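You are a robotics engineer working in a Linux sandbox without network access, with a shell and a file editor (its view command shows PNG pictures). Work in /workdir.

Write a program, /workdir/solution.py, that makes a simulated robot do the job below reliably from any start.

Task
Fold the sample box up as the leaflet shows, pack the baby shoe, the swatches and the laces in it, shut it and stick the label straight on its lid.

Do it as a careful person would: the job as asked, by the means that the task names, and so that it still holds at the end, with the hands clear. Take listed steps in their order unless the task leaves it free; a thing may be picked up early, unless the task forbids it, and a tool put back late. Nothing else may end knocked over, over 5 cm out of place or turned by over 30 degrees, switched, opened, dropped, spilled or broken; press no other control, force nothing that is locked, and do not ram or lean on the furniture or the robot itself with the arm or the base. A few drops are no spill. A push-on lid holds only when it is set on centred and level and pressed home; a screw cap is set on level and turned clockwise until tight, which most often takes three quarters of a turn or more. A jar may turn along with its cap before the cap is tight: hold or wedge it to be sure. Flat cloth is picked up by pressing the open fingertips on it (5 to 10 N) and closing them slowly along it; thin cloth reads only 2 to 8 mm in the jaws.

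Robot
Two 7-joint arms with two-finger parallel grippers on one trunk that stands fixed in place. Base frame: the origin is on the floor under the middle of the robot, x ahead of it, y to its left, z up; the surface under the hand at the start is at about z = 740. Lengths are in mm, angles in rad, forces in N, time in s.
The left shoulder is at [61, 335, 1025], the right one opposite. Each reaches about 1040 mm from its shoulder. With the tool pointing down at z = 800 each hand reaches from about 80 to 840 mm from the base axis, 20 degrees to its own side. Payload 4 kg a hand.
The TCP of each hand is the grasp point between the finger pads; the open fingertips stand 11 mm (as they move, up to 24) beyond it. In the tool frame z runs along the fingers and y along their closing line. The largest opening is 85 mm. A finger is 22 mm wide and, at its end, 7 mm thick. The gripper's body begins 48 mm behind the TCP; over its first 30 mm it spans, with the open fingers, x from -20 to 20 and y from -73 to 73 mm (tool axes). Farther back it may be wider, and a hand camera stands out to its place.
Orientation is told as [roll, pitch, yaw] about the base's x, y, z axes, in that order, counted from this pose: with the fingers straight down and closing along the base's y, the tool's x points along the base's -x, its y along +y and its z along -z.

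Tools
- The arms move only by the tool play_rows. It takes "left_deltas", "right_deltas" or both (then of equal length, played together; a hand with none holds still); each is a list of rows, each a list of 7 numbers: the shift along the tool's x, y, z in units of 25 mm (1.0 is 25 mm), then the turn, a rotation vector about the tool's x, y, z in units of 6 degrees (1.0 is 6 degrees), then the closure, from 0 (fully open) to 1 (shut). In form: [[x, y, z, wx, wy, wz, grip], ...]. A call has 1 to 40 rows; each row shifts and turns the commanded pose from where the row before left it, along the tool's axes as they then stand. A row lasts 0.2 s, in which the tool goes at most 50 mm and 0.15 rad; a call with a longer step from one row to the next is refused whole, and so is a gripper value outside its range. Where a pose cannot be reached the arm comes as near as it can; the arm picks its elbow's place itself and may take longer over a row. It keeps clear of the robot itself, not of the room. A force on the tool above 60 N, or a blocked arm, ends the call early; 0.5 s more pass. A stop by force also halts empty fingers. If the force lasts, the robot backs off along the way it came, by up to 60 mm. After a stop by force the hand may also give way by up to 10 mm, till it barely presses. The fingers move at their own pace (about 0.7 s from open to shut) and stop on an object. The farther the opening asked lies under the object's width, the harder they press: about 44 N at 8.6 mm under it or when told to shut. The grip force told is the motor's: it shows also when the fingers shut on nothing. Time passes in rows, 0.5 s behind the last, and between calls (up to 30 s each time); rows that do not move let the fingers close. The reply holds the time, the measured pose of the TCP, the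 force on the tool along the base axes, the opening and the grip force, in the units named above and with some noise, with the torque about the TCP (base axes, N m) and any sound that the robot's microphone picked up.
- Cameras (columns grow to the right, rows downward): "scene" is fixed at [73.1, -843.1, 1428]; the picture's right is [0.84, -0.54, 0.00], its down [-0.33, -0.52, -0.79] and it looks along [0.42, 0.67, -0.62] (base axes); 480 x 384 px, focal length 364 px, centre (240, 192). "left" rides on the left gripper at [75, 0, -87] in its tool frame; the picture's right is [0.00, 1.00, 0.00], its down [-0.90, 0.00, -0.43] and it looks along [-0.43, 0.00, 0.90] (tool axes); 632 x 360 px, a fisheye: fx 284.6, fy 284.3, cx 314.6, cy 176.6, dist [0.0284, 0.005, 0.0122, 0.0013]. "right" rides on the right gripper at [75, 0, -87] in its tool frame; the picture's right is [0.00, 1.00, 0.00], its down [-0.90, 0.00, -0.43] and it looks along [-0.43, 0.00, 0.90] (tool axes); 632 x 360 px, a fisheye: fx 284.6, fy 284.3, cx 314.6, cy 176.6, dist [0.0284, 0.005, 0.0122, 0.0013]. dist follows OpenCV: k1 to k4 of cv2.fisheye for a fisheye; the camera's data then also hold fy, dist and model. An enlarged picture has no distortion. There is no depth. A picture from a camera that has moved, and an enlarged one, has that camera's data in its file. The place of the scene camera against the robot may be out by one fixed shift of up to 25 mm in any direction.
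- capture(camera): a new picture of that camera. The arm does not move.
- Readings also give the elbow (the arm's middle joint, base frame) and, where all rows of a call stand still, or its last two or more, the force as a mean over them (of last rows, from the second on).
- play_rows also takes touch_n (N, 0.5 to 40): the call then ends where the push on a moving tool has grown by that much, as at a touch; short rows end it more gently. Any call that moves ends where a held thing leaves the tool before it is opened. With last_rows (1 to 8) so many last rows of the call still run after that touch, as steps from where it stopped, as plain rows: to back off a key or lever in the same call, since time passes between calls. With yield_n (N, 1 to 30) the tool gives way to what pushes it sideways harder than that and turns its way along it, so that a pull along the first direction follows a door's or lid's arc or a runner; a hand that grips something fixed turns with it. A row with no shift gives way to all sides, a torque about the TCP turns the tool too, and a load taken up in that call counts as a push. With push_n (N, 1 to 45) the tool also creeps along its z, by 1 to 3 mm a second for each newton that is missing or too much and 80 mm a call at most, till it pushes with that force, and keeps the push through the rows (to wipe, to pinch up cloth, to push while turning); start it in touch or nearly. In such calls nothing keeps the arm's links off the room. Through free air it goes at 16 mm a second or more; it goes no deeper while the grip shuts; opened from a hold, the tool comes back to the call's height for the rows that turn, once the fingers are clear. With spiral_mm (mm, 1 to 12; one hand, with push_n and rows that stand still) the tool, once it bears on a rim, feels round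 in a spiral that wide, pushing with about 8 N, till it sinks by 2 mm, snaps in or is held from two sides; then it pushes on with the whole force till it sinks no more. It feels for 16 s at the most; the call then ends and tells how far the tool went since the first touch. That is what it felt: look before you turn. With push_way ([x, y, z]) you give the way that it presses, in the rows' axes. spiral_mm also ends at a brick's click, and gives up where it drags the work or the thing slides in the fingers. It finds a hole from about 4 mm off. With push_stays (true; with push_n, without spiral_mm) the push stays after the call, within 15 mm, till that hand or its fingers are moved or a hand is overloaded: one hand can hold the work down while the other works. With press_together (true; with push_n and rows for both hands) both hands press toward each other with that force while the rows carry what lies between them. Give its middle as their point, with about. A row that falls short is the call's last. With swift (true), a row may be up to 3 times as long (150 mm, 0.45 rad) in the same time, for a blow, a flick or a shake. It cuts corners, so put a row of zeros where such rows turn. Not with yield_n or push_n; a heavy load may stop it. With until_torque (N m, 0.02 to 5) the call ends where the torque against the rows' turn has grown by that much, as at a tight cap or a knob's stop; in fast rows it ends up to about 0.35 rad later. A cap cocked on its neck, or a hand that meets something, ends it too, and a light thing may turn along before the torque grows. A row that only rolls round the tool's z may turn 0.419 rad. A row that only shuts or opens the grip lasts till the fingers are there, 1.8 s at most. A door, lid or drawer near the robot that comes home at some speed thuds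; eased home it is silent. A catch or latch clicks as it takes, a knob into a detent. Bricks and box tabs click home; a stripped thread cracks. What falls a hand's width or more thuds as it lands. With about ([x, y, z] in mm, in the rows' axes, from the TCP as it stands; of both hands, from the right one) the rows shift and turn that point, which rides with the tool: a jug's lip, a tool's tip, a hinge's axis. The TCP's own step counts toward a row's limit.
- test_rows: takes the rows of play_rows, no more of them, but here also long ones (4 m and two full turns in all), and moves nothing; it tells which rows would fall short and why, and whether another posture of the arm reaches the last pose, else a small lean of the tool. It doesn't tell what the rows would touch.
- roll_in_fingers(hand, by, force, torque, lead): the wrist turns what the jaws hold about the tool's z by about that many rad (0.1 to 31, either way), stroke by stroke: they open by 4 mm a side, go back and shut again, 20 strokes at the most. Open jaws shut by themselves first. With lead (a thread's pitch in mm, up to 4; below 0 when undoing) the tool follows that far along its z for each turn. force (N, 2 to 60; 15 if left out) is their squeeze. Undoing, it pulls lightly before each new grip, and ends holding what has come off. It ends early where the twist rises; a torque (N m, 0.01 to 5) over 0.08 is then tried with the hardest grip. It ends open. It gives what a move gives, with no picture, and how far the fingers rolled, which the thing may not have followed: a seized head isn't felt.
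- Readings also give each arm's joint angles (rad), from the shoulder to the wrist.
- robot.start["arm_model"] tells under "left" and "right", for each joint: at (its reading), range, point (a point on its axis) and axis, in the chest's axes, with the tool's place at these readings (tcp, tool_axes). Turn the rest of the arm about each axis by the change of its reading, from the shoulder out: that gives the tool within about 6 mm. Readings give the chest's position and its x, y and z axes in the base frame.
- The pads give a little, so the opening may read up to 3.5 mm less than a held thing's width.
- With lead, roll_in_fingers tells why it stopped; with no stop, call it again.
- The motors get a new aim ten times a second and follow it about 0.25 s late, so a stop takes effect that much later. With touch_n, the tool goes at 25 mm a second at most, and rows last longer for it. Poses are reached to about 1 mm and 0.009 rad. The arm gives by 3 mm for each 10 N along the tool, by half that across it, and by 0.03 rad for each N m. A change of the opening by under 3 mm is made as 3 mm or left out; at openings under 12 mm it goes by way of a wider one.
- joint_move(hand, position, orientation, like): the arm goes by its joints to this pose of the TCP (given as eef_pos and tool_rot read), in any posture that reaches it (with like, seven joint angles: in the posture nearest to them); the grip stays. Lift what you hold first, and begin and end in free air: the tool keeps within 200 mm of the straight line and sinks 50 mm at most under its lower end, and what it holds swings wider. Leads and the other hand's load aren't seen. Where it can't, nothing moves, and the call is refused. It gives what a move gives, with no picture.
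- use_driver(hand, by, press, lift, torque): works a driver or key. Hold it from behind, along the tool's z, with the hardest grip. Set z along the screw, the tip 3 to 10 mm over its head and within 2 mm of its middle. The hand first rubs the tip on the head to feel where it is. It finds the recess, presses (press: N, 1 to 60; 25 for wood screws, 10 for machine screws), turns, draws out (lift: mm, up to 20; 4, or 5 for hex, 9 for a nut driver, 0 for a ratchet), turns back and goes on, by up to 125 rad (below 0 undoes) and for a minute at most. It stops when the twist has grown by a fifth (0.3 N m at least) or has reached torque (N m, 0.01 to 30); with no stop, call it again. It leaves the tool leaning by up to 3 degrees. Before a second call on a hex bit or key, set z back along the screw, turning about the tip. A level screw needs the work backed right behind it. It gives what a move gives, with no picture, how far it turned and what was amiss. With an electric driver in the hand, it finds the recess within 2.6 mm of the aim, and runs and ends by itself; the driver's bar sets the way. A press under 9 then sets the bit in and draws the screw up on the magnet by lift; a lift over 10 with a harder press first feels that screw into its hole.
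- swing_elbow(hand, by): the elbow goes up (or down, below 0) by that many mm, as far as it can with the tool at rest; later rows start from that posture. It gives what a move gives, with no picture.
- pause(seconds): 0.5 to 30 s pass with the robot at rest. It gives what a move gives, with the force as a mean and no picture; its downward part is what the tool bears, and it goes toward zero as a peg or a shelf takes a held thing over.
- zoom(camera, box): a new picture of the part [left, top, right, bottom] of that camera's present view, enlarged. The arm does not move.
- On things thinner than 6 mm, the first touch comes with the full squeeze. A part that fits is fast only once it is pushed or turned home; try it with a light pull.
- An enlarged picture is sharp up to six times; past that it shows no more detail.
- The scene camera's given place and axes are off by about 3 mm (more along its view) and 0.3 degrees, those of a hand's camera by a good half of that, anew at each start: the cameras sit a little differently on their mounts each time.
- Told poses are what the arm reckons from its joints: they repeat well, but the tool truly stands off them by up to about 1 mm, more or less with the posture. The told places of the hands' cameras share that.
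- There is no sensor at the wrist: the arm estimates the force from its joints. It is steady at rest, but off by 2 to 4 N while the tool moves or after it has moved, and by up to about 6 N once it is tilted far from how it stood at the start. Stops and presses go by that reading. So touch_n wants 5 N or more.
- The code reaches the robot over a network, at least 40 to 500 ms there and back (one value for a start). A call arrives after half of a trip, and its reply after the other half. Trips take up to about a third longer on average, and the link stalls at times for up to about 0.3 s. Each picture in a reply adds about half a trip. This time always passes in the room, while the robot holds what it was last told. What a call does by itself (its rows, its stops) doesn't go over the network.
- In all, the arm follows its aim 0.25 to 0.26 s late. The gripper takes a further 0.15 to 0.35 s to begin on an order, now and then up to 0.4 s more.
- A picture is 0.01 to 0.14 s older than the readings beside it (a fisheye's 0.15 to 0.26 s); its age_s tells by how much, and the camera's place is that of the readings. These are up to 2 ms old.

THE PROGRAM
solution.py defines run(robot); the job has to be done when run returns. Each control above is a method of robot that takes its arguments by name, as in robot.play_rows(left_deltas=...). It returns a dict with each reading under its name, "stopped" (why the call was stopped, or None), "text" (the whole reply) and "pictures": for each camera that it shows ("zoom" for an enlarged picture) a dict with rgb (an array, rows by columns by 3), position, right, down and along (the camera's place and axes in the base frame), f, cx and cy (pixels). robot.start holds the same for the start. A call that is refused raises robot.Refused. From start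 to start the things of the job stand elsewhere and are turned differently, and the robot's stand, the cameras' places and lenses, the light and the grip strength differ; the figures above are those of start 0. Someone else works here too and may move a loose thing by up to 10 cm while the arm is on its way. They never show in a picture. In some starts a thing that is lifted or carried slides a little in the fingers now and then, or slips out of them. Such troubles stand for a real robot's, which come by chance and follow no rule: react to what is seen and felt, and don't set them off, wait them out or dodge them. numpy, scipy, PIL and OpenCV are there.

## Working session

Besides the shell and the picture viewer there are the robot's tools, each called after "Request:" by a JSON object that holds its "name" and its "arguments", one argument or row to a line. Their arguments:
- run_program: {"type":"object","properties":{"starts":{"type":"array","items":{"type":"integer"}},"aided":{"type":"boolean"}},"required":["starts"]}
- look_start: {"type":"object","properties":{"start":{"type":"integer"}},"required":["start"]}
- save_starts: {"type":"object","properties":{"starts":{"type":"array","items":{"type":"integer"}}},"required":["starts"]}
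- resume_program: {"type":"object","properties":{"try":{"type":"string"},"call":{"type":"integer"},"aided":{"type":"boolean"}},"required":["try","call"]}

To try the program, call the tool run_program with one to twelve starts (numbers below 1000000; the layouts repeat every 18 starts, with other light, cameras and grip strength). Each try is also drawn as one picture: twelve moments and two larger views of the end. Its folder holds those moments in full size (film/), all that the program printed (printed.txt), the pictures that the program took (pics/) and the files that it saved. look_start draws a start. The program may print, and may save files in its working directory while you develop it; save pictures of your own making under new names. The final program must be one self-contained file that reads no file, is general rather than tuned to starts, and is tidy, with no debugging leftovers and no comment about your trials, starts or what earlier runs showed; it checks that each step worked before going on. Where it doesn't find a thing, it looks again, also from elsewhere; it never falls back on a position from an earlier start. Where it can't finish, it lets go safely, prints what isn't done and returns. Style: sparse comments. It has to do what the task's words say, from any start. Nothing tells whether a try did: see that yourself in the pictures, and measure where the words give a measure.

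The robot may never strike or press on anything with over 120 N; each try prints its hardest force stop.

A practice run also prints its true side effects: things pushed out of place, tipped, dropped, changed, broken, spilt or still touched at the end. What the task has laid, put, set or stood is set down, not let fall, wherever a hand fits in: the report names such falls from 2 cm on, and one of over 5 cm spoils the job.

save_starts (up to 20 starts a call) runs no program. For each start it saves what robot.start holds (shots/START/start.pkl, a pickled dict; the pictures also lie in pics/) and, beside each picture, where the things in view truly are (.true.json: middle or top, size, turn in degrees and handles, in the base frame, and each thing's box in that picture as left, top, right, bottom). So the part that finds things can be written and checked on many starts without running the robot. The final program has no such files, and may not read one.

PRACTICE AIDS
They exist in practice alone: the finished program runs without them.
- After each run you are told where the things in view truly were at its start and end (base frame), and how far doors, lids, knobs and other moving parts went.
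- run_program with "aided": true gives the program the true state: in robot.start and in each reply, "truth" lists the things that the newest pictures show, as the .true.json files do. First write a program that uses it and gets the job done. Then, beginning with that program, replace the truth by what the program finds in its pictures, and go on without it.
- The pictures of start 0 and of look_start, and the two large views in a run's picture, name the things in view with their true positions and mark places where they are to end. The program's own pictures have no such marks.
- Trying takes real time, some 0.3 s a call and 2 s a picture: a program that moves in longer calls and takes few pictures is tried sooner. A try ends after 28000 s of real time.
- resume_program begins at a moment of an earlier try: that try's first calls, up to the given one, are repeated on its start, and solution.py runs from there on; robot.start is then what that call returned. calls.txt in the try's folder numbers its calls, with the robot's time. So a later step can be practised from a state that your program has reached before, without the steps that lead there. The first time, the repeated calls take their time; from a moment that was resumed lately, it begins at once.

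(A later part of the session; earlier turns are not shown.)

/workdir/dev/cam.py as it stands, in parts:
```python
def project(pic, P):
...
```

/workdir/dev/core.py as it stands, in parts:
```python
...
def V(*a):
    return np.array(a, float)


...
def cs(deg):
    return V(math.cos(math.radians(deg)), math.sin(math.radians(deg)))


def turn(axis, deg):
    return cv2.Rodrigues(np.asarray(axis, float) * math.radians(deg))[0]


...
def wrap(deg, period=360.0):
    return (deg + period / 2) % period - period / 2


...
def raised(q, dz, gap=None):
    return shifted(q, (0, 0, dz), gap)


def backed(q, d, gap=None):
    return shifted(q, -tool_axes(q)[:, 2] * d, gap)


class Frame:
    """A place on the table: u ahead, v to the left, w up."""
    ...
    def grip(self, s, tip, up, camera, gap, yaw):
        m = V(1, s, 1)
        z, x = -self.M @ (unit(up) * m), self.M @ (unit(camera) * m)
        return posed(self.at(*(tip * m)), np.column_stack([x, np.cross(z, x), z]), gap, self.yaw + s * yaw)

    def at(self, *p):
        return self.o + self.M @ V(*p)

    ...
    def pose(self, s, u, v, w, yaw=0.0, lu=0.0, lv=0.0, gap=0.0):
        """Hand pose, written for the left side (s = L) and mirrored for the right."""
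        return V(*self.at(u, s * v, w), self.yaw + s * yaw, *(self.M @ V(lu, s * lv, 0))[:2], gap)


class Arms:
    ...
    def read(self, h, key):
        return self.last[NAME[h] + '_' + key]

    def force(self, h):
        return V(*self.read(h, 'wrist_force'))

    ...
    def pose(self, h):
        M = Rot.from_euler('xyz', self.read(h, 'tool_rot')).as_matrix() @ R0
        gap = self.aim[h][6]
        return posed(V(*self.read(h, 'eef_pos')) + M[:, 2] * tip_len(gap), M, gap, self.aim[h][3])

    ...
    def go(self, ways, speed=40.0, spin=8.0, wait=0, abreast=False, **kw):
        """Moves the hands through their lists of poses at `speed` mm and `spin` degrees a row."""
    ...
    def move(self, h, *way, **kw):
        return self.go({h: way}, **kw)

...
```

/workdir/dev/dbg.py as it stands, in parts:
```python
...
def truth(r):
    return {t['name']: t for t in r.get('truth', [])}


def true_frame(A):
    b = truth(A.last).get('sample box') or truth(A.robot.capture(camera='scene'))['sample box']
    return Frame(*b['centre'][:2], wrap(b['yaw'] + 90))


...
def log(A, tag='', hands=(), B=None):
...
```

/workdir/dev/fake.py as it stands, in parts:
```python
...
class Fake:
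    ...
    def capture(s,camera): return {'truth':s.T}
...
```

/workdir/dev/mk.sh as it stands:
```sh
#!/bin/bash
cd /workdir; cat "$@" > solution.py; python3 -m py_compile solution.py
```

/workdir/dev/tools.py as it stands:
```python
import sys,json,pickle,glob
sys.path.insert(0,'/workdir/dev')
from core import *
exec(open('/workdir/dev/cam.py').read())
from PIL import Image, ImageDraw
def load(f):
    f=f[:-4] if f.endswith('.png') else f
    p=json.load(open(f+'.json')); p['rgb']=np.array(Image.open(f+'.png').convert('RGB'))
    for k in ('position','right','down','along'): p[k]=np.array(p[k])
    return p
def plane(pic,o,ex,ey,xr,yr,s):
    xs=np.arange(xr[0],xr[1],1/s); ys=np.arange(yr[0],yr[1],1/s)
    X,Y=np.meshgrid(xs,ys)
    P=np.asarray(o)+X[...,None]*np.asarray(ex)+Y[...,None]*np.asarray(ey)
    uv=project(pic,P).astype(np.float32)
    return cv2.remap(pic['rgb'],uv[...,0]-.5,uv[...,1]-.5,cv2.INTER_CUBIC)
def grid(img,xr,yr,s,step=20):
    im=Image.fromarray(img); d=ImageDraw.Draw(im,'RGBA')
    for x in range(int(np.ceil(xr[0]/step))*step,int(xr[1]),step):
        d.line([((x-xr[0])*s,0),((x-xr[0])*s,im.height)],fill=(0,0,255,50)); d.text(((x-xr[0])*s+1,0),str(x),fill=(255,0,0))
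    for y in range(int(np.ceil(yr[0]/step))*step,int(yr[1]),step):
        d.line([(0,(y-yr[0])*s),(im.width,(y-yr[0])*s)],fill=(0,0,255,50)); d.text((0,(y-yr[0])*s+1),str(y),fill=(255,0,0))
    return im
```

```bash
cd /workdir; ls runs/027_start12/pics/*.png; python3 dev/mont.py 3 0.75 runs/027_start12/pics/*zoom.png; cat dev/mont.py
```

```text
runs/027_start12/pics/000_left.png
runs/027_start12/pics/000_right.png
runs/027_start12/pics/000_scene.png
runs/027_start12/pics/001_left.png
runs/027_start12/pics/002_right.png
runs/027_start12/pics/003_scene.png
runs/027_start12/pics/007_left.png
runs/027_start12/pics/008_zoom.png
runs/027_start12/pics/009_right.png
runs/027_start12/pics/010_zoom.png
runs/027_start12/pics/014_left.png
runs/027_start12/pics/015_zoom.png
runs/027_start12/pics/016_right.png
runs/027_start12/pics/017_zoom.png
runs/027_start12/pics/022_left.png
runs/027_start12/pics/023_zoom.png
import sys,glob
from PIL import Image, ImageDraw
def mont(fs,out,cols=2,scale=1.0):
    ims=[Image.open(f).convert('RGB') for f in fs]
    ims=[i.resize((int(i.width*scale),int(i.height*scale)),Image.LANCZOS) if scale!=1 else i for i in ims]
    w=max(i.width for i in ims);h=max(i.height for i in ims)
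    rows=(len(ims)+cols-1)//cols
    W=Image.new('RGB',(w*cols,h*rows))
    for k,(i,f) in enumerate(zip(ims,fs)):
        ImageDraw.Draw(i).text((3,3),f.split('/')[-1][:-4],fill=(255,0,255))
        W.paste(i,(w*(k%cols),h*(k//cols)))
    W.save(out)
if __name__=='__main__':
    cols=int(sys.argv[1]); sc=float(sys.argv[2])
    mont(sys.argv[3:],'/workdir/tmp/a.png',cols,sc)
```

View /workdir/tmp/a.png

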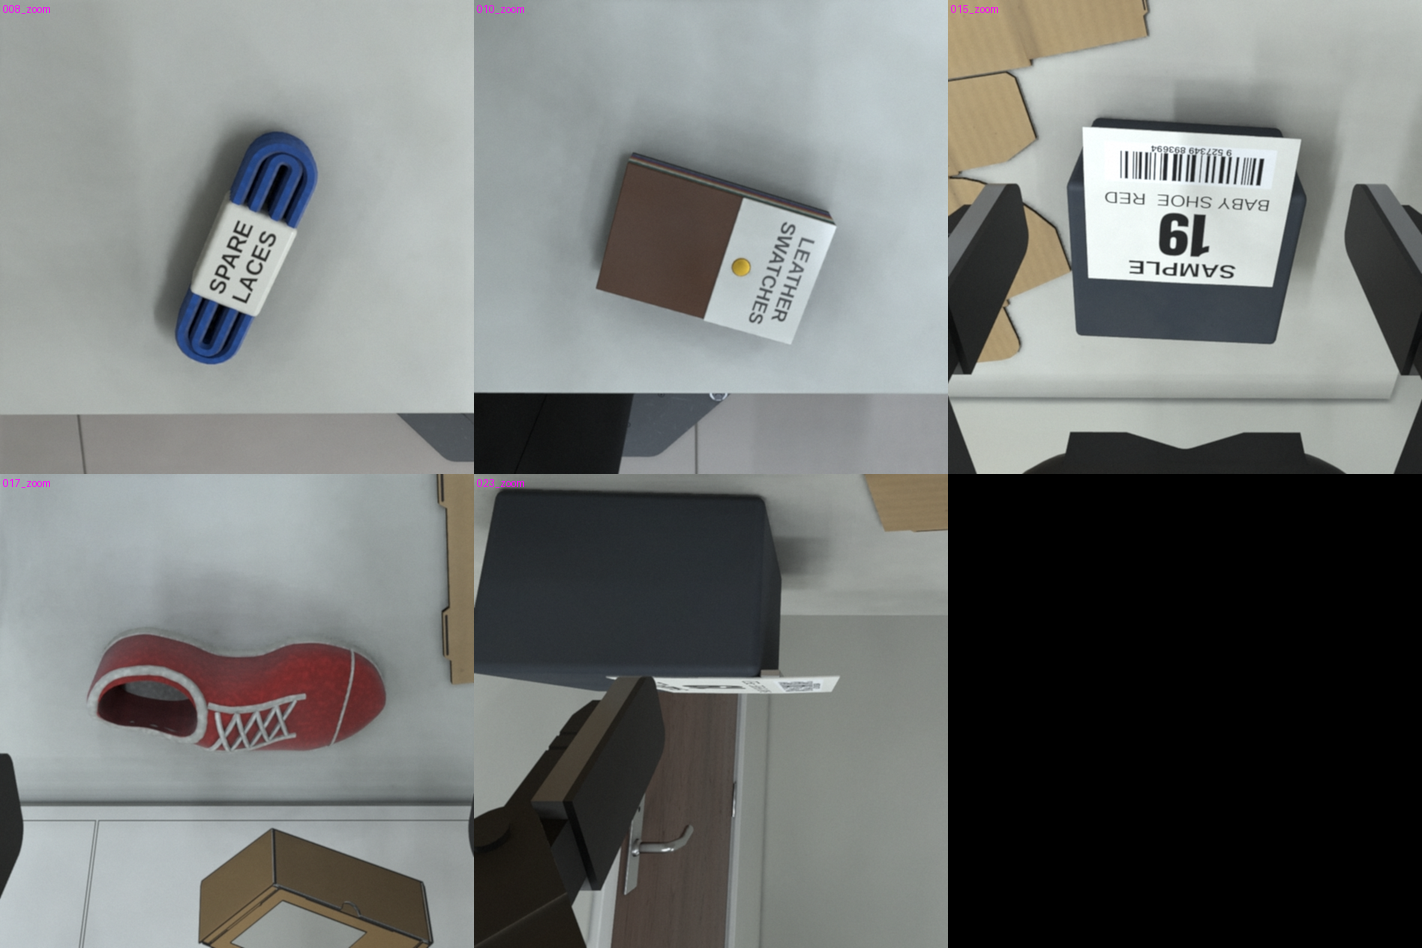

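```bash
cd /workdir/dev; python3 - <<'EOF'
from lay import *
ims=[]
for s in (0,5,6,9,11,12,13,14):
    pic=load('/workdir/shots/%d/pics/000_scene'%s)
    sc=0.3
    img=plane(pic,(0,0,740),(0,-1,0),(-1,0,0),(-900,700),(-1050,-100),sc)
    im=Image.fromarray(img); d=ImageDraw.Draw(im)
    px=lambda x,y:((900-y)*sc,(1050-x)*sc)
    for y in range(-600,900,100):
        d.line([px(130,y),px(100,y)],fill=(255,0,0)); d.text(px(170,y+20),str(y//100),fill=(255,0,0))
    for x in range(200,1050,100):
        d.line([px(x,900),px(x,870)],fill=(255,0,0)); d.text(px(x+15,860),str(x//100),fill=(255,0,0))
    d.text((200,2),str(s),fill=(255,0,255))
    ims.append(im)
w,h=ims[0].size
W=Image.new('RGB',(w*3,h*3))
for k,i in enumerate(ims): W.paste(i,(w*(k%3),h*(k//3)))
W.save('/workdir/tmp/a.png')
EOF
cat kin.py
```

```text
import pickle,sys
sys.path.insert(0,'/workdir/dev')
from core import *
S0=pickle.load(open('/workdir/shots/0/start.pkl','rb'))
class Kin:
    def __init__(s,h,st=S0):
        m=st['arm_model'][h]; s.at=V(*m['at']); s.ax=np.array([unit(a) for a in m['axis']]); s.pt=np.array(m['point'])+V(*st['chest position'])
        s.tcp=V(*m['tcp'])+V(*st['chest position']); s.R=np.array(m['tool_axes']).T; s.lim=np.array(m['range'])
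    def fk(s,q):
        R=np.eye(3); t=np.zeros(3); ax=[];pt=[]
        for i in range(7):
            a=R@s.ax[i]; p=R@s.pt[i]+t; ax.append(a); pt.append(p)
            Q=cv2.Rodrigues(a*(q[i]-s.at[i]))[0]
            R=Q@R; t=Q@(t-p)+p
        return R@s.tcp+t,R@s.R,np.array(ax),np.array(pt)
    def ik(s,p,R,q,pref=None,n=60):
        q=q.copy()
        for _ in range(n):
            P,Q,ax,pt=s.fk(q)
            e=np.r_[(p-P)/300,rotvec(R@Q.T)]
            J=np.r_[np.cross(ax,P-pt).T/300,ax.T]
            Ji=J.T@np.linalg.inv(J@J.T+1e-4*np.eye(6))
            dq=Ji@e
            if pref is not None:
                up=np.r_[np.cross(ax[:3],pt[3]-pt[:3])[:,2]/420,0,0,0,0]
                m=0.35; g=np.maximum(0,s.lim[:,0]+m-q)-np.maximum(0,q-s.lim[:,1]+m)
                dq+=(np.eye(7)-np.linalg.pinv(J,1e-3)@J)@(up*0.02+g*0.2)*(1 if _<n-4 else 0)
            dq*=min(1,0.3/max(1e-9,abs(dq).max()))
            q=np.clip(q+dq,s.lim[:,0],s.lim[:,1])
            if abs(dq).max()<1e-4: break
        return q,np.linalg.norm(e[:3])*300,np.degrees(np.linalg.norm(e[3:]))
```

View /workdir/tmp/a.png

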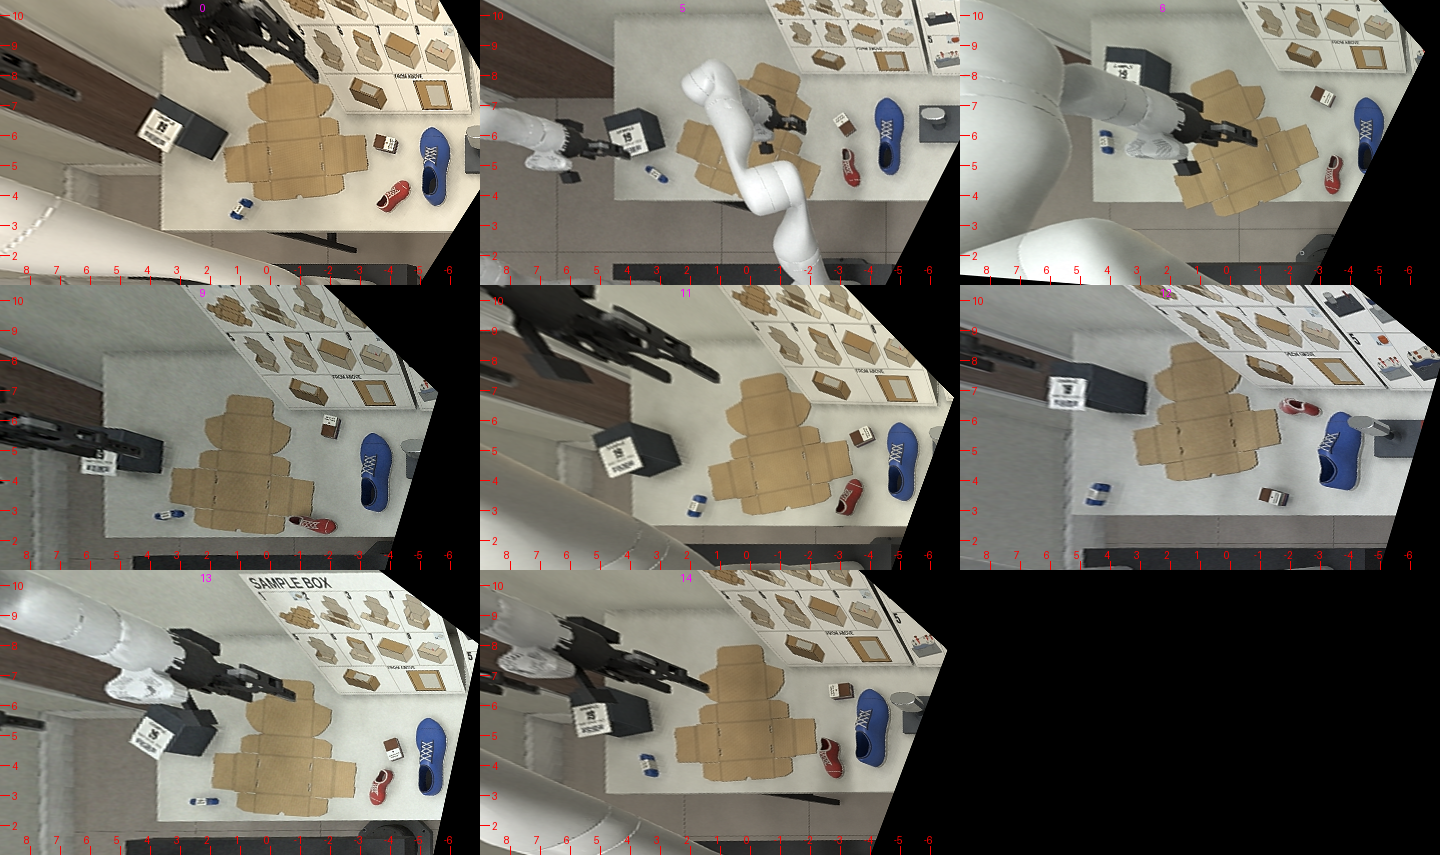

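```bash
cd /workdir; cat > dev/e11.py <<'EOF'


def shot(A, cam, P, r):
    res = A.robot.capture(camera=cam)
    pic = res['pictures'][cam]
    pic = {k: (np.array(v) if isinstance(v, list) else v) for k, v in pic.items()}
    c = project(pic, P)
    H, W = pic['rgb'].shape[:2]
    d = r / np.linalg.norm(P - pic['position']) * pic['f']
    try:
        A.robot.zoom(camera=cam, box=[float(max(0, c[0] - d)), float(max(0, c[1] - d)), float(min(W, c[0] + d)), float(min(H, c[1] + d))])
    except Exception as e:
        print(e)
    return truth(res)


def label_grip(G, psi, u, w, slope, gap=0.0):
    M = turn((0, 1, 0), slope)
    c, s = cs(psi)
    return G.grip(L, V(u, -12, w), M @ V(-c, s, 0), M @ V(-s, -c, 0), gap, 30)


def run(robot):
    A = Arms(robot)
    T = {}
    for cam in ('left', 'right', 'scene'):
        T.update(truth(robot.capture(camera=cam)))
    B = true_frame(A)
    G = Frame(*T['label']['centre'][:2], wrap(T['label']['yaw'] + 90))
    psi, u0 = 55, -40

    def lab(tag, P):
        t = shot(A, 'scene', P, 110).get('label')
        t = shot(A, 'right', P, 90).get('label') or t
        log(A, tag, [L, R], G)
        print('   ', t and {k: v for k, v in t.items() if k not in ('box', 'name')})

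    first = backed(label_grip(G, psi, u0, 74.7, 0, 18), 50)
    A.go({L: [raised(first, 150), first], R: [G.pose(R, -60, 200, 140, 90, 0, 40, 85)]})
    A.move(L, label_grip(G, psi, u0, 74.7, 0, 18), speed=15)
    lab('at', G.at(0, 0, 75))
    A.move(L, label_grip(G, psi, u0, 74.7, 0), wait=3)
    log(A, 'pinched', [L], G)
    for du, dw, a in ((2, 12, 15), (8, 30, 30), (18, 55, 40), (25, 80, 40), (25, 120, 40)):
        A.move(L, label_grip(G, psi, u0 + du, 74.7 + dw, a), speed=6)
        lab('peel %d' % dw, G.at(0, 0, 75 + dw / 2))
    A.move(L, label_grip(G, psi, u0 + 25, 74.7 + 120, 0), speed=6)
    lab('level', G.at(0, 0, 190))
    G = Frame(*B.at(194, 0, 0)[:2], B.yaw)
    A.go({L: [label_grip(G, psi, -20, 200, 40), label_grip(G, psi, -20, 90, 40)], R: [G.pose(R, -20, 200, 200, 90, 0, 40, 85), G.pose(R, -20, 160, 90, 90, 0, 40, 85)]})
    lab('over', G.at(0, 0, 40))
    for u, w in ((-20, 58), (-27, 44), (-33, 28)):
        A.move(L, label_grip(G, psi, u, w, 40), speed=4)
        lab('down %d' % w, G.at(0, 0, 20))
    A.move(L, label_grip(G, psi, -33, 28, 40, 12), wait=3)
    lab('open', G.at(0, 0, 20))
    A.move(L, backed(A.aim[L], 15), speed=4)
    lab('back', G.at(0, 0, 20))
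    A.move(L, backed(A.aim[L], 50), speed=6)
    lab('away', G.at(0, 0, 20))
EOF
dev/mk.sh dev/core.py dev/cam.py dev/dbg.py dev/ops.py dev/e11.py; cd dev; sed -i 's/    def capture(s,camera): return {.truth.:s.T}/    def capture(s,camera): return {"truth":s.T,"pictures":s.start["pictures"]}\n    def zoom(s,**k): return {}/' fake.py; NEAR=20 python3 fake.py 12 | grep -v "^  "
```

```text
=== start 12
[!! left SHORT 0 lim[2, 7] q[-85 125 -92  94  39  52 173]][!! left SHORT 1 lim[2, 7] q[-80 125 -91  96  40  45 172]]at;    {'centre': [623.0, 323.0, 815.0], 'size': [100.0, 92.0, 0.0], 'yaw': -94.0, 'tilt': 0, 'foot_top_z': [814.0, 816.0]}
[!! left SHORT 1 lim[2, 7] q[-80 125 -91  96  40  45 172]]pinched;peel 12;    {'centre': [623.0, 323.0, 815.0], 'size': [100.0, 92.0, 0.0], 'yaw': -94.0, 'tilt': 0, 'foot_top_z': [814.0, 816.0]}
peel 30;    {'centre': [623.0, 323.0, 815.0], 'size': [100.0, 92.0, 0.0], 'yaw': -94.0, 'tilt': 0, 'foot_top_z': [814.0, 816.0]}
peel 55;    {'centre': [623.0, 323.0, 815.0], 'size': [100.0, 92.0, 0.0], 'yaw': -94.0, 'tilt': 0, 'foot_top_z': [814.0, 816.0]}
peel 80;    {'centre': [623.0, 323.0, 815.0], 'size': [100.0, 92.0, 0.0], 'yaw': -94.0, 'tilt': 0, 'foot_top_z': [814.0, 816.0]}
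peel 120;    {'centre': [623.0, 323.0, 815.0], 'size': [100.0, 92.0, 0.0], 'yaw': -94.0, 'tilt': 0, 'foot_top_z': [814.0, 816.0]}
level;    {'centre': [623.0, 323.0, 815.0], 'size': [100.0, 92.0, 0.0], 'yaw': -94.0, 'tilt': 0, 'foot_top_z': [814.0, 816.0]}
over;    {'centre': [623.0, 323.0, 815.0], 'size': [100.0, 92.0, 0.0], 'yaw': -94.0, 'tilt': 0, 'foot_top_z': [814.0, 816.0]}
down 58;    {'centre': [623.0, 323.0, 815.0], 'size': [100.0, 92.0, 0.0], 'yaw': -94.0, 'tilt': 0, 'foot_top_z': [814.0, 816.0]}
down 44;    {'centre': [623.0, 323.0, 815.0], 'size': [100.0, 92.0, 0.0], 'yaw': -94.0, 'tilt': 0, 'foot_top_z': [814.0, 816.0]}
down 28;    {'centre': [623.0, 323.0, 815.0], 'size': [100.0, 92.0, 0.0], 'yaw': -94.0, 'tilt': 0, 'foot_top_z': [814.0, 816.0]}
open;    {'centre': [623.0, 323.0, 815.0], 'size': [100.0, 92.0, 0.0], 'yaw': -94.0, 'tilt': 0, 'foot_top_z': [814.0, 816.0]}
back;    {'centre': [623.0, 323.0, 815.0], 'size': [100.0, 92.0, 0.0], 'yaw': -94.0, 'tilt': 0, 'foot_top_z': [814.0, 816.0]}
away;    {'centre': [623.0, 323.0, 815.0], 'size': [100.0, 92.0, 0.0], 'yaw': -94.0, 'tilt': 0, 'foot_top_z': [814.0, 816.0]}
t 31.0
```

Request:
{"name": "run_program", "arguments": {
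  "starts": [12],
  "aided": true
}}

```text
start 12: the program ran to its end; ended at 47 s after 75 calls; force stops 4, the hardest at 83 N; side effects: size label feed tipped; picture: runs/028_start12/film.png
truly, at the start (base frame, mm): sample box middle [532.0, 60.0, 741.0], turned -81.0 degrees; baby shoe middle [625.0, -255.0, 762.0], turned -11.0 degrees; sample box inside top [536.0, 60.0, 743.0], turned -81.0 degrees; swatches middle [333.0, -173.0, 748.0], turned 163.0 degrees; laces middle [340.0, 398.0, 749.0], turned -23.0 degrees; label middle [623.0, 323.0, 815.0], turned -94.0 degrees; label feeder middle [660.0, 321.0, 777.0], turned -94.0 degrees; sample box left inner wall middle [500.0, 259.0, 741.0], turned to 0.0 degrees (shut 90.0, open 0.0); sample box left wall top middle [506.0, 222.0, 741.0], turned to 0.0 degrees (shut 90.0, open 0.0); sample box left outer wall middle [512.0, 186.0, 741.0], turned to 0.0 degrees (shut 90.0, open 0.0); sample box right wall top middle [559.0, -103.0, 741.0], turned to 0.0 degrees (shut 90.0, open 0.0); sample box left back ear middle [609.0, 192.0, 741.0], turned to 0.0 degrees (shut 90.0, open 0.0); sample box right inner wall middle [565.0, -139.0, 741.0], turned to 0.0 degrees (shut 90.0, open 0.0); sample box right outer wall middle [553.0, -66.0, 741.0], turned to 0.0 degrees (shut 90.0, open 0.0); sample box right front ear middle [456.0, -73.0, 741.0], turned to -0.0 degrees (shut 90.0, open 0.0); sample box right back ear middle [647.0, -42.0, 741.0], turned to 0.0 degrees (shut 90.0, open 0.0)
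truly, at the end (base frame, mm): sample box middle [532.0, 53.0, 741.0], turned -81.0 degrees; baby shoe middle [625.0, -255.0, 762.0], turned -11.0 degrees; sample box inside top [536.0, 54.0, 743.0], turned -81.0 degrees; swatches middle [333.0, -173.0, 748.0], turned 163.0 degrees; laces middle [340.0, 398.0, 749.0], turned -23.0 degrees; label middle [676.0, 273.0, 836.0], turned -97.0 degrees; label feeder middle [638.0, 277.0, 799.0], turned -97.0 degrees; sample box left back ear middle [610.0, 186.0, 742.0], turned to 0.0 degrees (shut 90.0, open 0.0); sample box back wall middle [629.0, 68.0, 741.0], turned to -0.0 degrees (shut 90.0, open 0.0); sample box left lid wing middle [709.0, 189.0, 741.0], turned to 0.0 degrees (shut 90.0, open 0.0); sample box left outer wall middle [513.0, 179.0, 742.0], turned to 0.0 degrees (shut 90.0, open 0.0); sample box left wall top middle [507.0, 216.0, 742.0], turned to -0.0 degrees (shut 90.0, open 0.0); sample box left inner wall middle [501.0, 253.0, 742.0], turned to -0.0 degrees (shut 90.0, open 0.0); sample box front wall middle [435.0, 39.0, 741.0], turned to 0.0 degrees (shut 90.0, open 0.0); sample box lid middle [724.0, 83.0, 741.0], turned to 0.0 degrees (shut 90.0, open 0.0); sample box left front ear middle [418.0, 156.0, 741.0], turned to -0.0 degrees (shut 90.0, open 0.0)
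truly, parts that move: sample box left inner wall turns from 90 (shut) to 0 (open) degrees: 0 at the start, 0 to 0 on the way, -0 at the end; sample box left wall top turns from 90 (shut) to 0 (open) degrees: 0 at the start, 0 to 0 on the way, -0 at the end; sample box left outer wall turns from 90 (shut) to 0 (open) degrees: 0 at the start, 0 to 0 on the way, 0 at the end; sample box right wall top turns from 90 (shut) to 0 (open) degrees: 0 at the start, 0 to 0 on the way, 0 at the end; sample box left back ear turns from 90 (shut) to 0 (open) degrees: 0 at the start, 0 to 0 on the way, 0 at the end; sample box right inner wall turns from 90 (shut) to 0 (open) degrees: 0 at the start, 0 to 0 on the way, 0 at the end; sample box right outer wall turns from 90 (shut) to 0 (open) degrees: 0 at the start, 0 to 0 on the way, 0 at the end; sample box right front ear turns from 90 (shut) to 0 (open) degrees: -0 at the start, -0 to -0 on the way, -0 at the end
[-151.0 38.2 145.8] d[0 0 0] f[1 -0 0] w85 STOP: |stopped in row 1 (left hand): the held thing left the tool; the commanded pose is now the measured one
    {'centre': [676.0, 283.0, 836.0], 'size': [100.0, 92.0, 0.0], 'yaw': -112.0, 'tilt': 90, 'foot_top_z': [790.0, 882.0]}
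down 58 t33 l[-40.9 112.7 135.4] d[0 0 0] f[-3 -4 -0] r[-150.7 38.3 146.2] d[-0 -0 -0] f[2 1 0] w85 box532,59,742,9/0 STOP: |stops so far: 1, the hardest at 83 N |stopped in row 37 (left hand): the force on the tool passed its limit at 83 N (the readings are from after the stop); the commanded pose is now the measured one
    {'centre': [680.0, 274.0, 836.0], 'size': [100.0, 92.0, 0.0], 'yaw': -102.0, 'tilt': 90, 'foot_top_z': [790.0, 882.0]}
down 44 t36 l[-37.2 101.5 135.2] d[0 0 0] f[-4 -5 0] r[-151.5 38.5 146.0] d[0 -0 -0] f[2 1 0] w85 box532,56,742,9/0 STOP: |stops so far: 2, the hardest at 83 N |stopped in row 7 (left hand): the force on the tool passed its limit at 60 N (the readings are from after the stop); the commanded pose is now the measured one
    {'centre': [679.0, 273.0, 836.0], 'size': [100.0, 92.0, 0.0], 'yaw': -100.0, 'tilt': 90, 'foot_top_z': [790.0, 882.0]}
down 28 t39 l[-34.6 80.5 125.2] d[0 0 0] f[-3 -5 1] r[-151.4 38.6 145.9] d[0 -0 -0] f[2 -1 2] w85 box532,54,741,9/0 STOP: |stops so far: 3, the hardest at 83 N |stopped in row 13 (left hand): the force on the tool passed its limit at 74 N (the readings are from after the stop); the commanded pose is now the measured one
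    {'centre': [677.0, 273.0, 836.0], 'size': [100.0, 92.0, 0.0], 'yaw': -98.0, 'tilt': 90, 'foot_top_z': [790.0, 882.0]}
open t41 l[-30.9 76.4 123.9] d[0 0 0] f[-4 -4 0] w2 r[-151.9 38.5 145.9] d[1 -0 -0] f[1 -0 -0] w85 box532,53,741,9/0 STOP: |stops so far: 4, the hardest at 83 N |stopped in row 2 (left hand): the force on the tool passed its limit at 60 N (the readings are from after the stop); the commanded pose is now the measured one
    {'centre': [676.0, 273.0, 836.0], 'size': [100.0, 92.0, 0.0], 'yaw': -97.0, 'tilt': 90, 'foot_top_z': [790.0, 882.0]}
back t44 l[-38.2 87.7 125.5] d[1 1 5] f[-4 -4 2] w12 r[-151.8 38.6 145.9] d[1 -0 -0] f[1 -0 -0] w85
    {'centre': [676.0, 273.0, 836.0], 'size': [100.0, 92.0, 0.0], 'yaw': -97.0, 'tilt': 90, 'foot_top_z': [790.0, 882.0]}
away t47 l[-58.5 127.2 148.3] d[1 0 5] f[-4 -5 0] w12 r[-151.8 38.6 145.9] d[1 -0 -0] f[1 -0 -0] w85
    {'centre': [676.0, 273.0, 836.0], 'size': [100.0, 92.0, 0.0], 'yaw': -97.0, 'tilt': 90, 'foot_top_z': [790.0, 882.0]}
```

```bash
cd /workdir; cut -c1-330 runs/028_start12/printed.txt | head -18; python3 dev/mont.py 5 0.5 $(ls runs/028_start12/pics/*zoom.png | head -15)
```

```text
at t6 l[-39.8 -12.0 74.4] d[-0 -0 0] f[-3 -6 -0] w18 r[-59.9 -200.4 140.1] d[-0 0 -0] f[1 -0 1] w85 box532,60,741,9/0
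    {'centre': [623.0, 323.0, 815.0], 'size': [100.0, 92.0, 0.0], 'yaw': -94.0, 'tilt': 0, 'foot_top_z': [814.0, 816.0]}
pinched t8 l[-39.9 -12.0 75.2] d[-0 0 -1] f[-3 -6 2]
peel 12 t10 l[-38.9 -11.6 82.2] d[1 -0 4] f[-4 -7 -8] r[-59.8 -200.3 140.0] d[-0 0 0] f[1 -1 1] w85
    {'centre': [623.0, 323.0, 820.0], 'size': [100.0, 92.0, 0.0], 'yaw': -94.0, 'tilt': 0, 'foot_top_z': [815.0, 825.0]}
peel 30 t12 l[-30.6 -11.6 102.9] d[-1 -0 2] f[2 -6 -16] r[-59.6 -200.3 139.9] d[-0 0 0] f[1 -0 0] w85
    {'centre': [629.0, 323.0, 834.0], 'size': [100.0, 92.0, 0.0], 'yaw': -93.0, 'tilt': 8, 'foot_top_z': [821.0, 847.0]}
peel 55 t14 l[-21.7 -11.5 126.7] d[-0 -0 3] f[-1 -4 -15] r[-59.5 -200.3 139.9] d[-0 0 0] f[1 -0 0] w85
    {'centre': [634.0, 322.0, 850.0], 'size': [100.0, 92.0, 0.0], 'yaw': -93.0, 'tilt': 22, 'foot_top_z': [828.0, 872.0]}
peel 80 t16 l[-16.4 -12.6 149.9] d[1 1 5] f[-3 -5 -22] r[-59.5 -200.2 139.8] d[-0 0 0] f[1 -0 0] w85
    {'centre': [635.0, 321.0, 862.0], 'size': [100.0, 92.0, 0.0], 'yaw': -94.0, 'tilt': 47, 'foot_top_z': [828.0, 895.0]}
peel 120 t19 l[-15.6 -12.6 194.9] d[1 1 -0] f[-3 -4 -23] w2 r[-59.5 -200.2 139.8] d[-0 0 0] f[1 -0 0] w85
    {'centre': [635.0, 321.0, 905.0], 'size': [100.0, 92.0, 0.0], 'yaw': -94.0, 'tilt': 49, 'foot_top_z': [870.0, 940.0]}
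level t23 l[-15.1 -13.1 194.3] d[0 1 0] f[-3 -6 -22] w7 r[-59.5 -200.2 139.8] d[-0 0 0] f[1 0 0] w85
    {'centre': [631.0, 314.0, 896.0], 'size': [100.0, 92.0, 0.0], 'yaw': -113.0, 'tilt': 53, 'foot_top_z': [854.0, 938.0]}
over t24 l[-73.1 208.1 199.2] d[0 0 0] f[-5 -6 -0] r[-151.0 38.2 145.8] d[0 0 0] f[1 -0 0] w85 STOP: |stopped in row 1 (left hand): the held thing left the tool; the commanded pose is now the measured one
    {'centre': [676.0, 283.0, 836.0], 'size': [100.0, 92.0, 0.0], 'yaw': -112.0, 'tilt': 90, 'foot_top_z': [790.0, 882.0]}
down 58 t33 l[-40.9 112.7 135.4] d[0 0 0] f[-3 -4 -0] r[-150.7 38.3 146.2] d[-0 -0 -0] f[2 1 0] w85 box532,59,742,9/0 STOP: |stops so far: 1, the hardest at 83 N |stopped in row 37 (left hand): the force on the tool passed its limit at 83 N (the readings are from after the stop); the commanded pose is now the measured one
```

View /workdir/tmp/a.png

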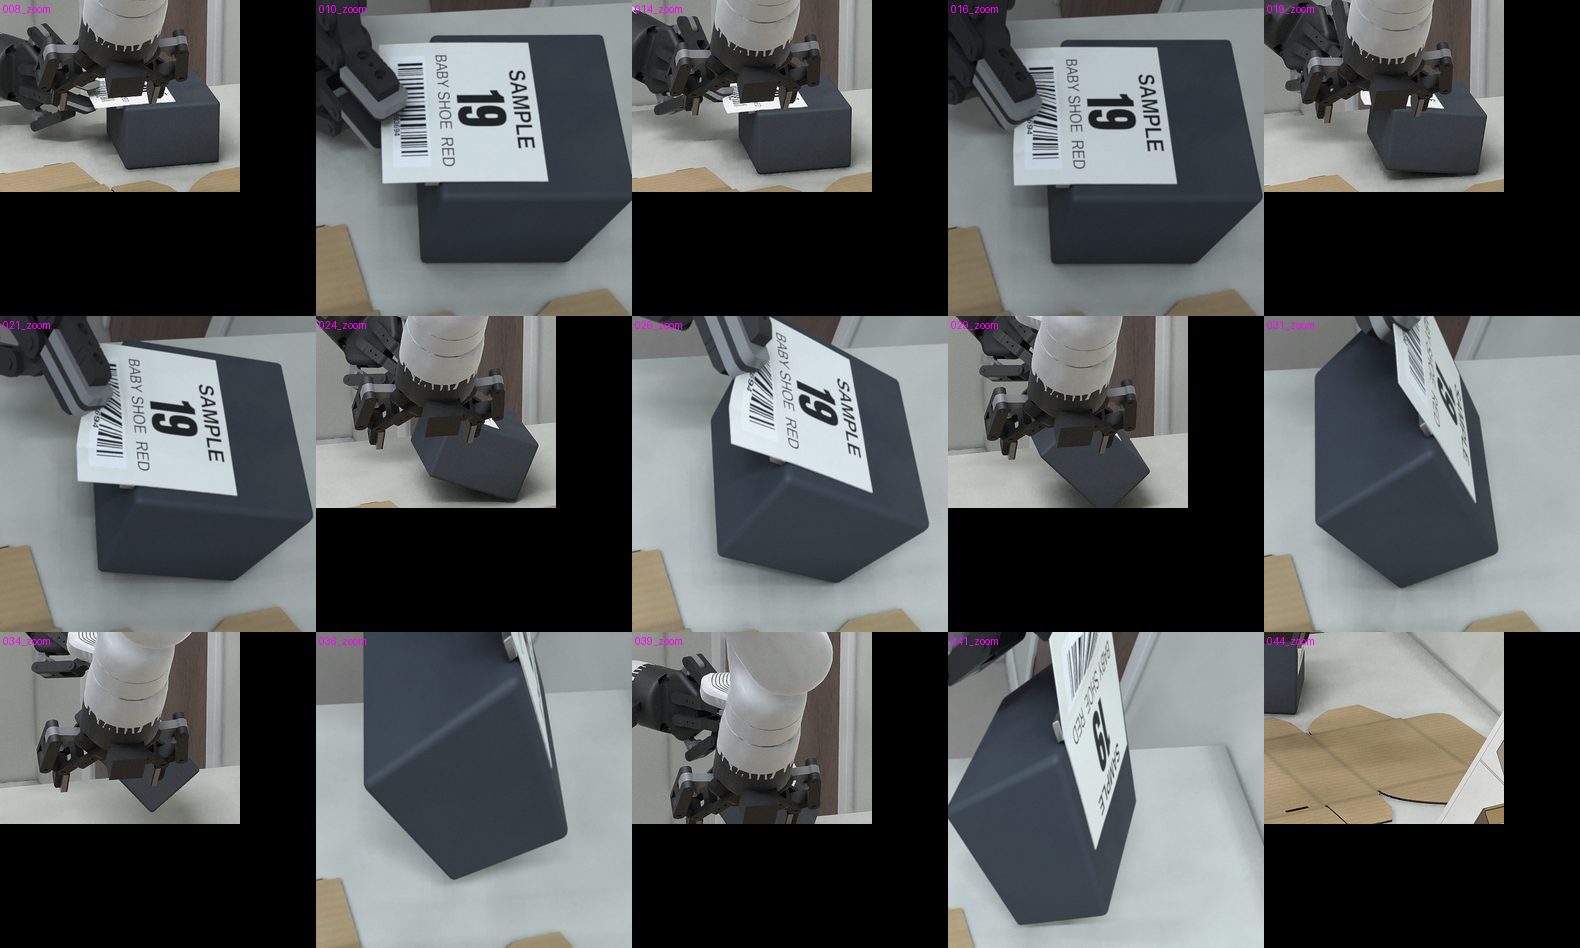

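```bash
cd /workdir; p=runs/028_start12/pics; python3 dev/mont.py 2 1 $p/016_zoom.png $p/021_zoom.png $p/026_zoom.png $p/041_zoom.png
```

```text
(no output)
```

View /workdir/tmp/a.png

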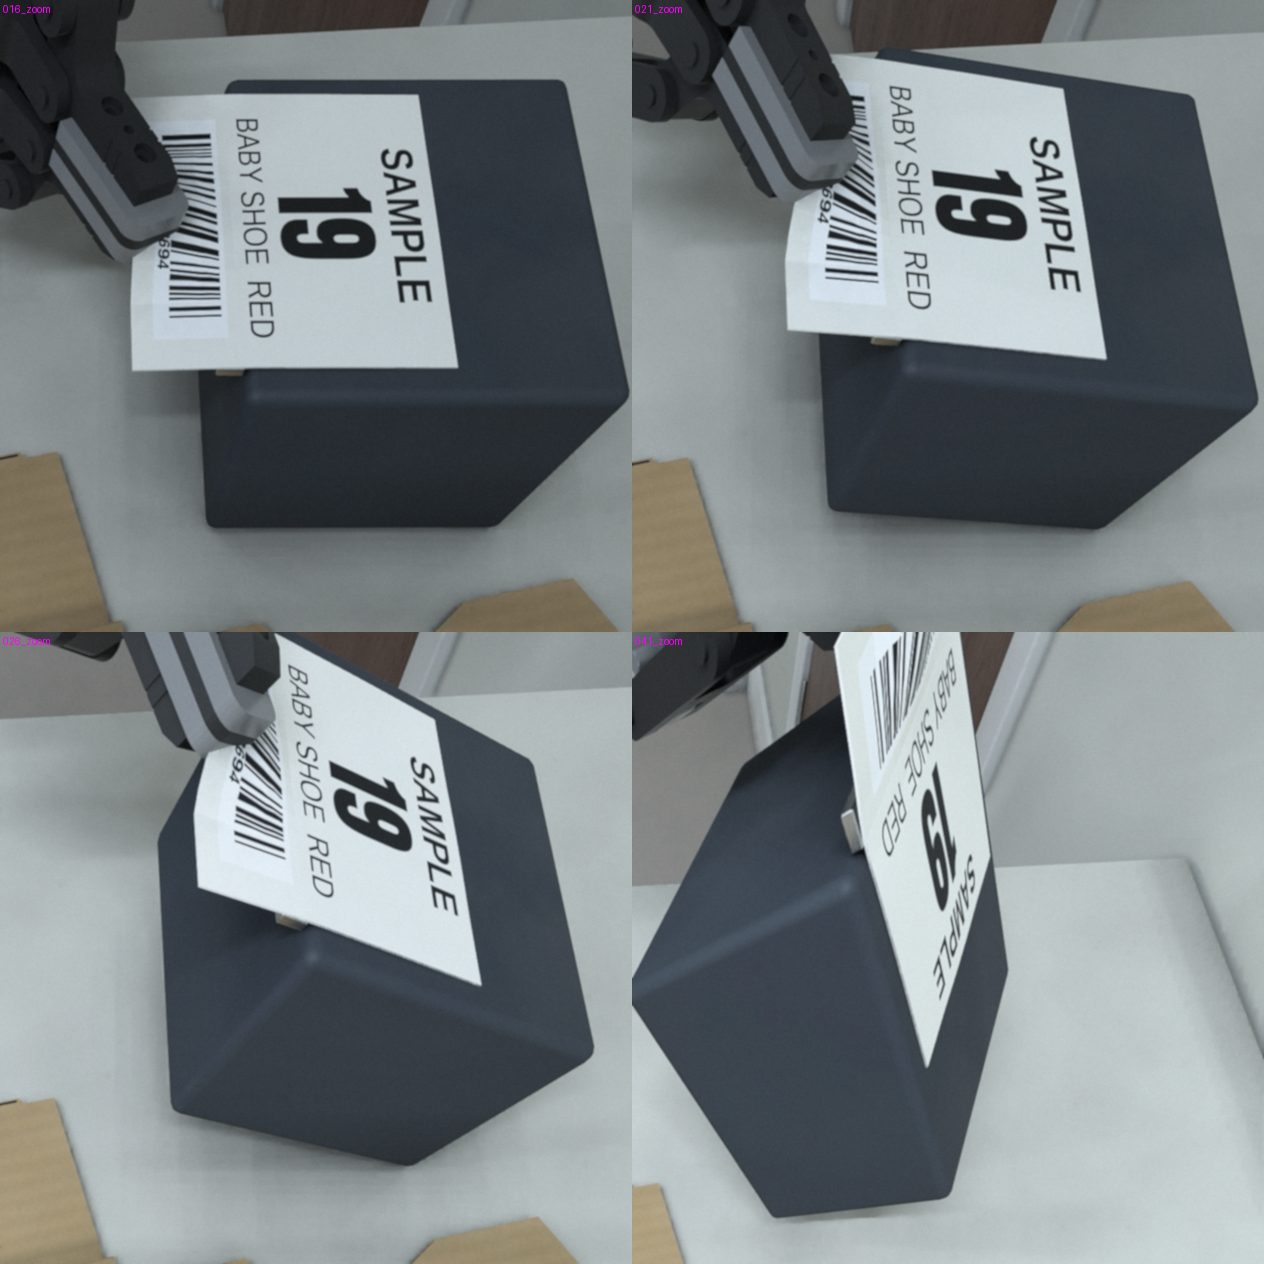

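```bash
cd /workdir; python3 - <<'EOF'
s=open('dev/e11.py').read()
a=s.index("    for du, dw, a in ((2, 12, 15)")
s=s[:a]+'''    f0 = A.force(L)
    free = False
    for d in (3, 6, 9, 12, 16, 20, 26, 34, 50, 80, 100):
        A.move(L, label_grip(G, psi, u0 - d, 75, 0), speed=3, wait=2)
        T = truth(A.last)
        log(A, 'pull %d %s %s' % (d, T.get('label', {}).get('centre'), T.get('label feeder', {}).get('centre')), [L], G)
        if d in (9, 20, 50):
            lab('', G.at(-d / 2, 0, 75))
        if 'label feeder' in T and 'label' in T and d >= 26 and np.linalg.norm(V(*T['label']['centre'][:2]) - T['label feeder']['centre'][:2]) < 42:
            break
    else:
        free = True
    if not free:
        G = Frame(*T['label']['centre'][:2], wrap(T['label']['yaw'] + 90))
        A.move(L, label_grip(G, psi, u0, 75, 0), speed=3, wait=2)
        for a, r in ((20, 17), (45, 17), (70, 17), (90, 17), (100, 22), (110, 28), (115, 36), (120, 50), (120, 70), (120, 100)):
            c, s = cs(a)
            A.move(L, label_grip(G, psi, -23 - r * c, 75 + r * s, min(a, 100)), speed=3, wait=2)
            lab('peel %d %d' % (a, r), G.at(0, 0, 75))
        return
    lab('free', G.at(-100, 0, 75))
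    A.move(L, label_grip(G, psi, u0 - 100, 74.7 + 120, 0), speed=10)
'''+s[s.index("    lab('level'"):].replace("G.at(0, 0, 190)","G.at(-100, 0, 190)")
open('dev/e11.py','w').write(s)
EOF
dev/mk.sh dev/core.py dev/cam.py dev/dbg.py dev/ops.py dev/e11.py
```

```text
(no output)
```

Request:
{"name": "run_program", "arguments": {
  "starts": [12],
  "aided": true
}}

```text
start 12: the program ran to its end; ended at 46 s after 76 calls; force stops 0; side effects: none; picture: runs/029_start12/film.png
truly, at the start (base frame, mm): sample box middle [532.0, 60.0, 741.0], turned -81.0 degrees; baby shoe middle [625.0, -255.0, 762.0], turned -11.0 degrees; sample box inside top [536.0, 60.0, 743.0], turned -81.0 degrees; swatches middle [333.0, -173.0, 748.0], turned 163.0 degrees; laces middle [340.0, 398.0, 749.0], turned -23.0 degrees; label middle [623.0, 323.0, 815.0], turned -94.0 degrees; label feeder middle [660.0, 321.0, 777.0], turned -94.0 degrees; sample box left inner wall middle [500.0, 259.0, 741.0], turned to 0.0 degrees (shut 90.0, open 0.0); sample box left wall top middle [506.0, 222.0, 741.0], turned to 0.0 degrees (shut 90.0, open 0.0); sample box left outer wall middle [512.0, 186.0, 741.0], turned to 0.0 degrees (shut 90.0, open 0.0); sample box right wall top middle [559.0, -103.0, 741.0], turned to 0.0 degrees (shut 90.0, open 0.0); sample box left back ear middle [609.0, 192.0, 741.0], turned to 0.0 degrees (shut 90.0, open 0.0); sample box right inner wall middle [565.0, -139.0, 741.0], turned to 0.0 degrees (shut 90.0, open 0.0); sample box right outer wall middle [553.0, -66.0, 741.0], turned to 0.0 degrees (shut 90.0, open 0.0); sample box right front ear middle [456.0, -73.0, 741.0], turned to -0.0 degrees (shut 90.0, open 0.0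); sample box right back ear middle [647.0, -42.0, 741.0], turned to 0.0 degrees (shut 90.0, open 0.0)
truly, at the end (base frame, mm): sample box middle [532.0, 60.0, 741.0], turned -81.0 degrees; baby shoe middle [625.0, -255.0, 762.0], turned -11.0 degrees; sample box inside top [536.0, 60.0, 743.0], turned -81.0 degrees; swatches middle [333.0, -173.0, 748.0], turned 163.0 degrees; laces middle [340.0, 398.0, 749.0], turned -23.0 degrees; label middle [601.0, 325.0, 815.0], turned -94.0 degrees; label feeder middle [638.0, 323.0, 777.0], turned -94.0 degrees; sample box left outer wall middle [512.0, 186.0, 741.0], turned to 0.0 degrees (shut 90.0, open 0.0); sample box back wall middle [629.0, 75.0, 741.0], turned to -0.0 degrees (shut 90.0, open 0.0); sample box left back ear middle [609.0, 192.0, 741.0], turned to 0.0 degrees (shut 90.0, open 0.0); sample box left wall top middle [506.0, 222.0, 741.0], turned to 0.0 degrees (shut 90.0, open 0.0); sample box front wall middle [436.0, 44.0, 741.0], turned to 0.0 degrees (shut 90.0, open 0.0); sample box left front ear middle [418.0, 162.0, 741.0], turned to -0.0 degrees (shut 90.0, open 0.0); sample box left inner wall middle [500.0, 259.0, 741.0], turned to 0.0 degrees (shut 90.0, open 0.0); sample box left lid wing middle [708.0, 197.0, 741.0], turned to 0.0 degrees (shut 90.0, open 0.0); sample box lid middle [724.0, 91.0, 741.0], turned to -0.0 degrees (shut 90.0, open 0.0)
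truly, parts that move: sample box left inner wall turns from 90 (shut) to 0 (open) degrees: 0 at the start, 0 to 0 on the way, 0 at the end; sample box left wall top turns from 90 (shut) to 0 (open) degrees: 0 at the start, 0 to 0 on the way, 0 at the end; sample box left outer wall turns from 90 (shut) to 0 (open) degrees: 0 at the start, 0 to 0 on the way, 0 at the end; sample box right wall top turns from 90 (shut) to 0 (open) degrees: 0 at the start, 0 to 0 on the way, 0 at the end; sample box left back ear turns from 90 (shut) to 0 (open) degrees: 0 at the start, 0 to 0 on the way, 0 at the end; sample box right inner wall turns from 90 (shut) to 0 (open) degrees: 0 at the start, 0 to 0 on the way, 0 at the end; sample box right outer wall turns from 90 (shut) to 0 (open) degrees: 0 at the start, 0 to 0 on the way, 0 at the end; sample box right front ear turns from 90 (shut) to 0 (open) degrees: -0 at the start, -0 to -0 on the way, -0 at the end
.1] d[-6 -2 -0] f[10 -6 0]
peel 20 17 t22 l[-38.9 -10.6 83.3] d[-0 -1 -3] f[-3 -2 4] r[-39.9 -201.0 140.1] d[-0 0 -0] f[1 -0 1] w85
    {'centre': [603.0, 325.0, 820.0], 'size': [100.0, 92.0, 0.0], 'yaw': -94.0, 'tilt': 0, 'foot_top_z': [814.0, 826.0]}
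peel 45 17 t25 l[-33.9 -10.8 92.1] d[-1 -1 -5] f[-1 -3 10] r[-40.0 -201.0 140.2] d[0 0 -0] f[0 -0 0] w85
    {'centre': [603.0, 325.0, 826.0], 'size': [100.0, 92.0, 0.0], 'yaw': -94.0, 'tilt': 0, 'foot_top_z': [814.0, 837.0]}
peel 70 17 t27 l[-24.3 -11.1 95.6] d[-5 -1 -5] f[5 -4 8] r[-39.7 -201.1 140.1] d[-0 0 -0] f[0 -0 1] w85
    {'centre': [603.0, 325.0, 829.0], 'size': [100.0, 92.0, 0.0], 'yaw': -94.0, 'tilt': 0, 'foot_top_z': [814.0, 844.0]}
peel 90 17 t30 l[-16.7 -11.4 94.4] d[-6 -1 -2] f[9 -2 2] r[-39.4 -201.0 139.7] d[-1 0 0] f[0 -0 0] w85
    {'centre': [603.0, 325.0, 830.0], 'size': [100.0, 92.0, 0.0], 'yaw': -94.0, 'tilt': 0, 'foot_top_z': [814.0, 846.0]}
peel 100 22 t32 l[-15.0 -11.1 95.1] d[-4 -1 2] f[7 -2 -3] r[-39.3 -200.8 139.9] d[-1 0 0] f[2 -0 0] w85
    {'centre': [601.0, 325.0, 830.0], 'size': [100.0, 92.0, 0.0], 'yaw': -94.0, 'tilt': 0, 'foot_top_z': [814.0, 846.0]}
peel 110 28 t34 l[-13.9 -11.8 99.1] d[1 -0 2] f[-4 -2 -10] r[-39.5 -200.8 140.0] d[-0 0 0] f[2 -0 0] w85
    {'centre': [601.0, 325.0, 830.0], 'size': [100.0, 92.0, 0.0], 'yaw': -94.0, 'tilt': 0, 'foot_top_z': [814.0, 846.0]}
peel 115 36 t36 l[-11.0 -12.4 105.5] d[3 0 2] f[-10 -2 -6] r[-39.7 -200.9 140.1] d[-0 0 -0] f[2 -0 0] w85
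    {'centre': [601.0, 325.0, 830.0], 'size': [100.0, 92.0, 0.0], 'yaw': -94.0, 'tilt': 0, 'foot_top_z': [814.0, 846.0]}
peel 120 50 t40 l[2.9 -12.2 119.2] d[0 0 0] f[-1 -3 0] r[-39.6 -200.9 140.0] d[-0 0 0] f[2 -0 0] w85 STOP: |stopped in row 7 (left hand): the held thing left the tool; the commanded pose is now the measured one
    {'centre': [601.0, 325.0, 815.0], 'size': [100.0, 92.0, 0.0], 'yaw': -94.0, 'tilt': 0, 'foot_top_z': [814.0, 816.0]}
peel 120 70 t41 l[3.6 -12.3 121.0] d[0 0 0] f[-2 -3 -1] r[-39.6 -200.9 140.1] d[-0 0 -0] f[1 -1 0] w85 STOP: |stopped in row 1 (left hand): the held thing left the tool; the commanded pose is now the measured one
    {'centre': [601.0, 325.0, 815.0], 'size': [100.0, 92.0, 0.0], 'yaw': -94.0, 'tilt': 0, 'foot_top_z': [814.0, 816.0]}
peel 120 100 t46 l[27.3 -11.6 160.9] d[-0 -0 1] f[-2 -2 -0] r[-39.6 -200.9 140.1] d[-0 0 -0] f[2 -0 0] w85
    {'centre': [601.0, 325.0, 815.0], 'size': [100.0, 92.0, 0.0], 'yaw': -94.0, 'tilt': 0, 'foot_top_z': [814.0, 816.0]}
```

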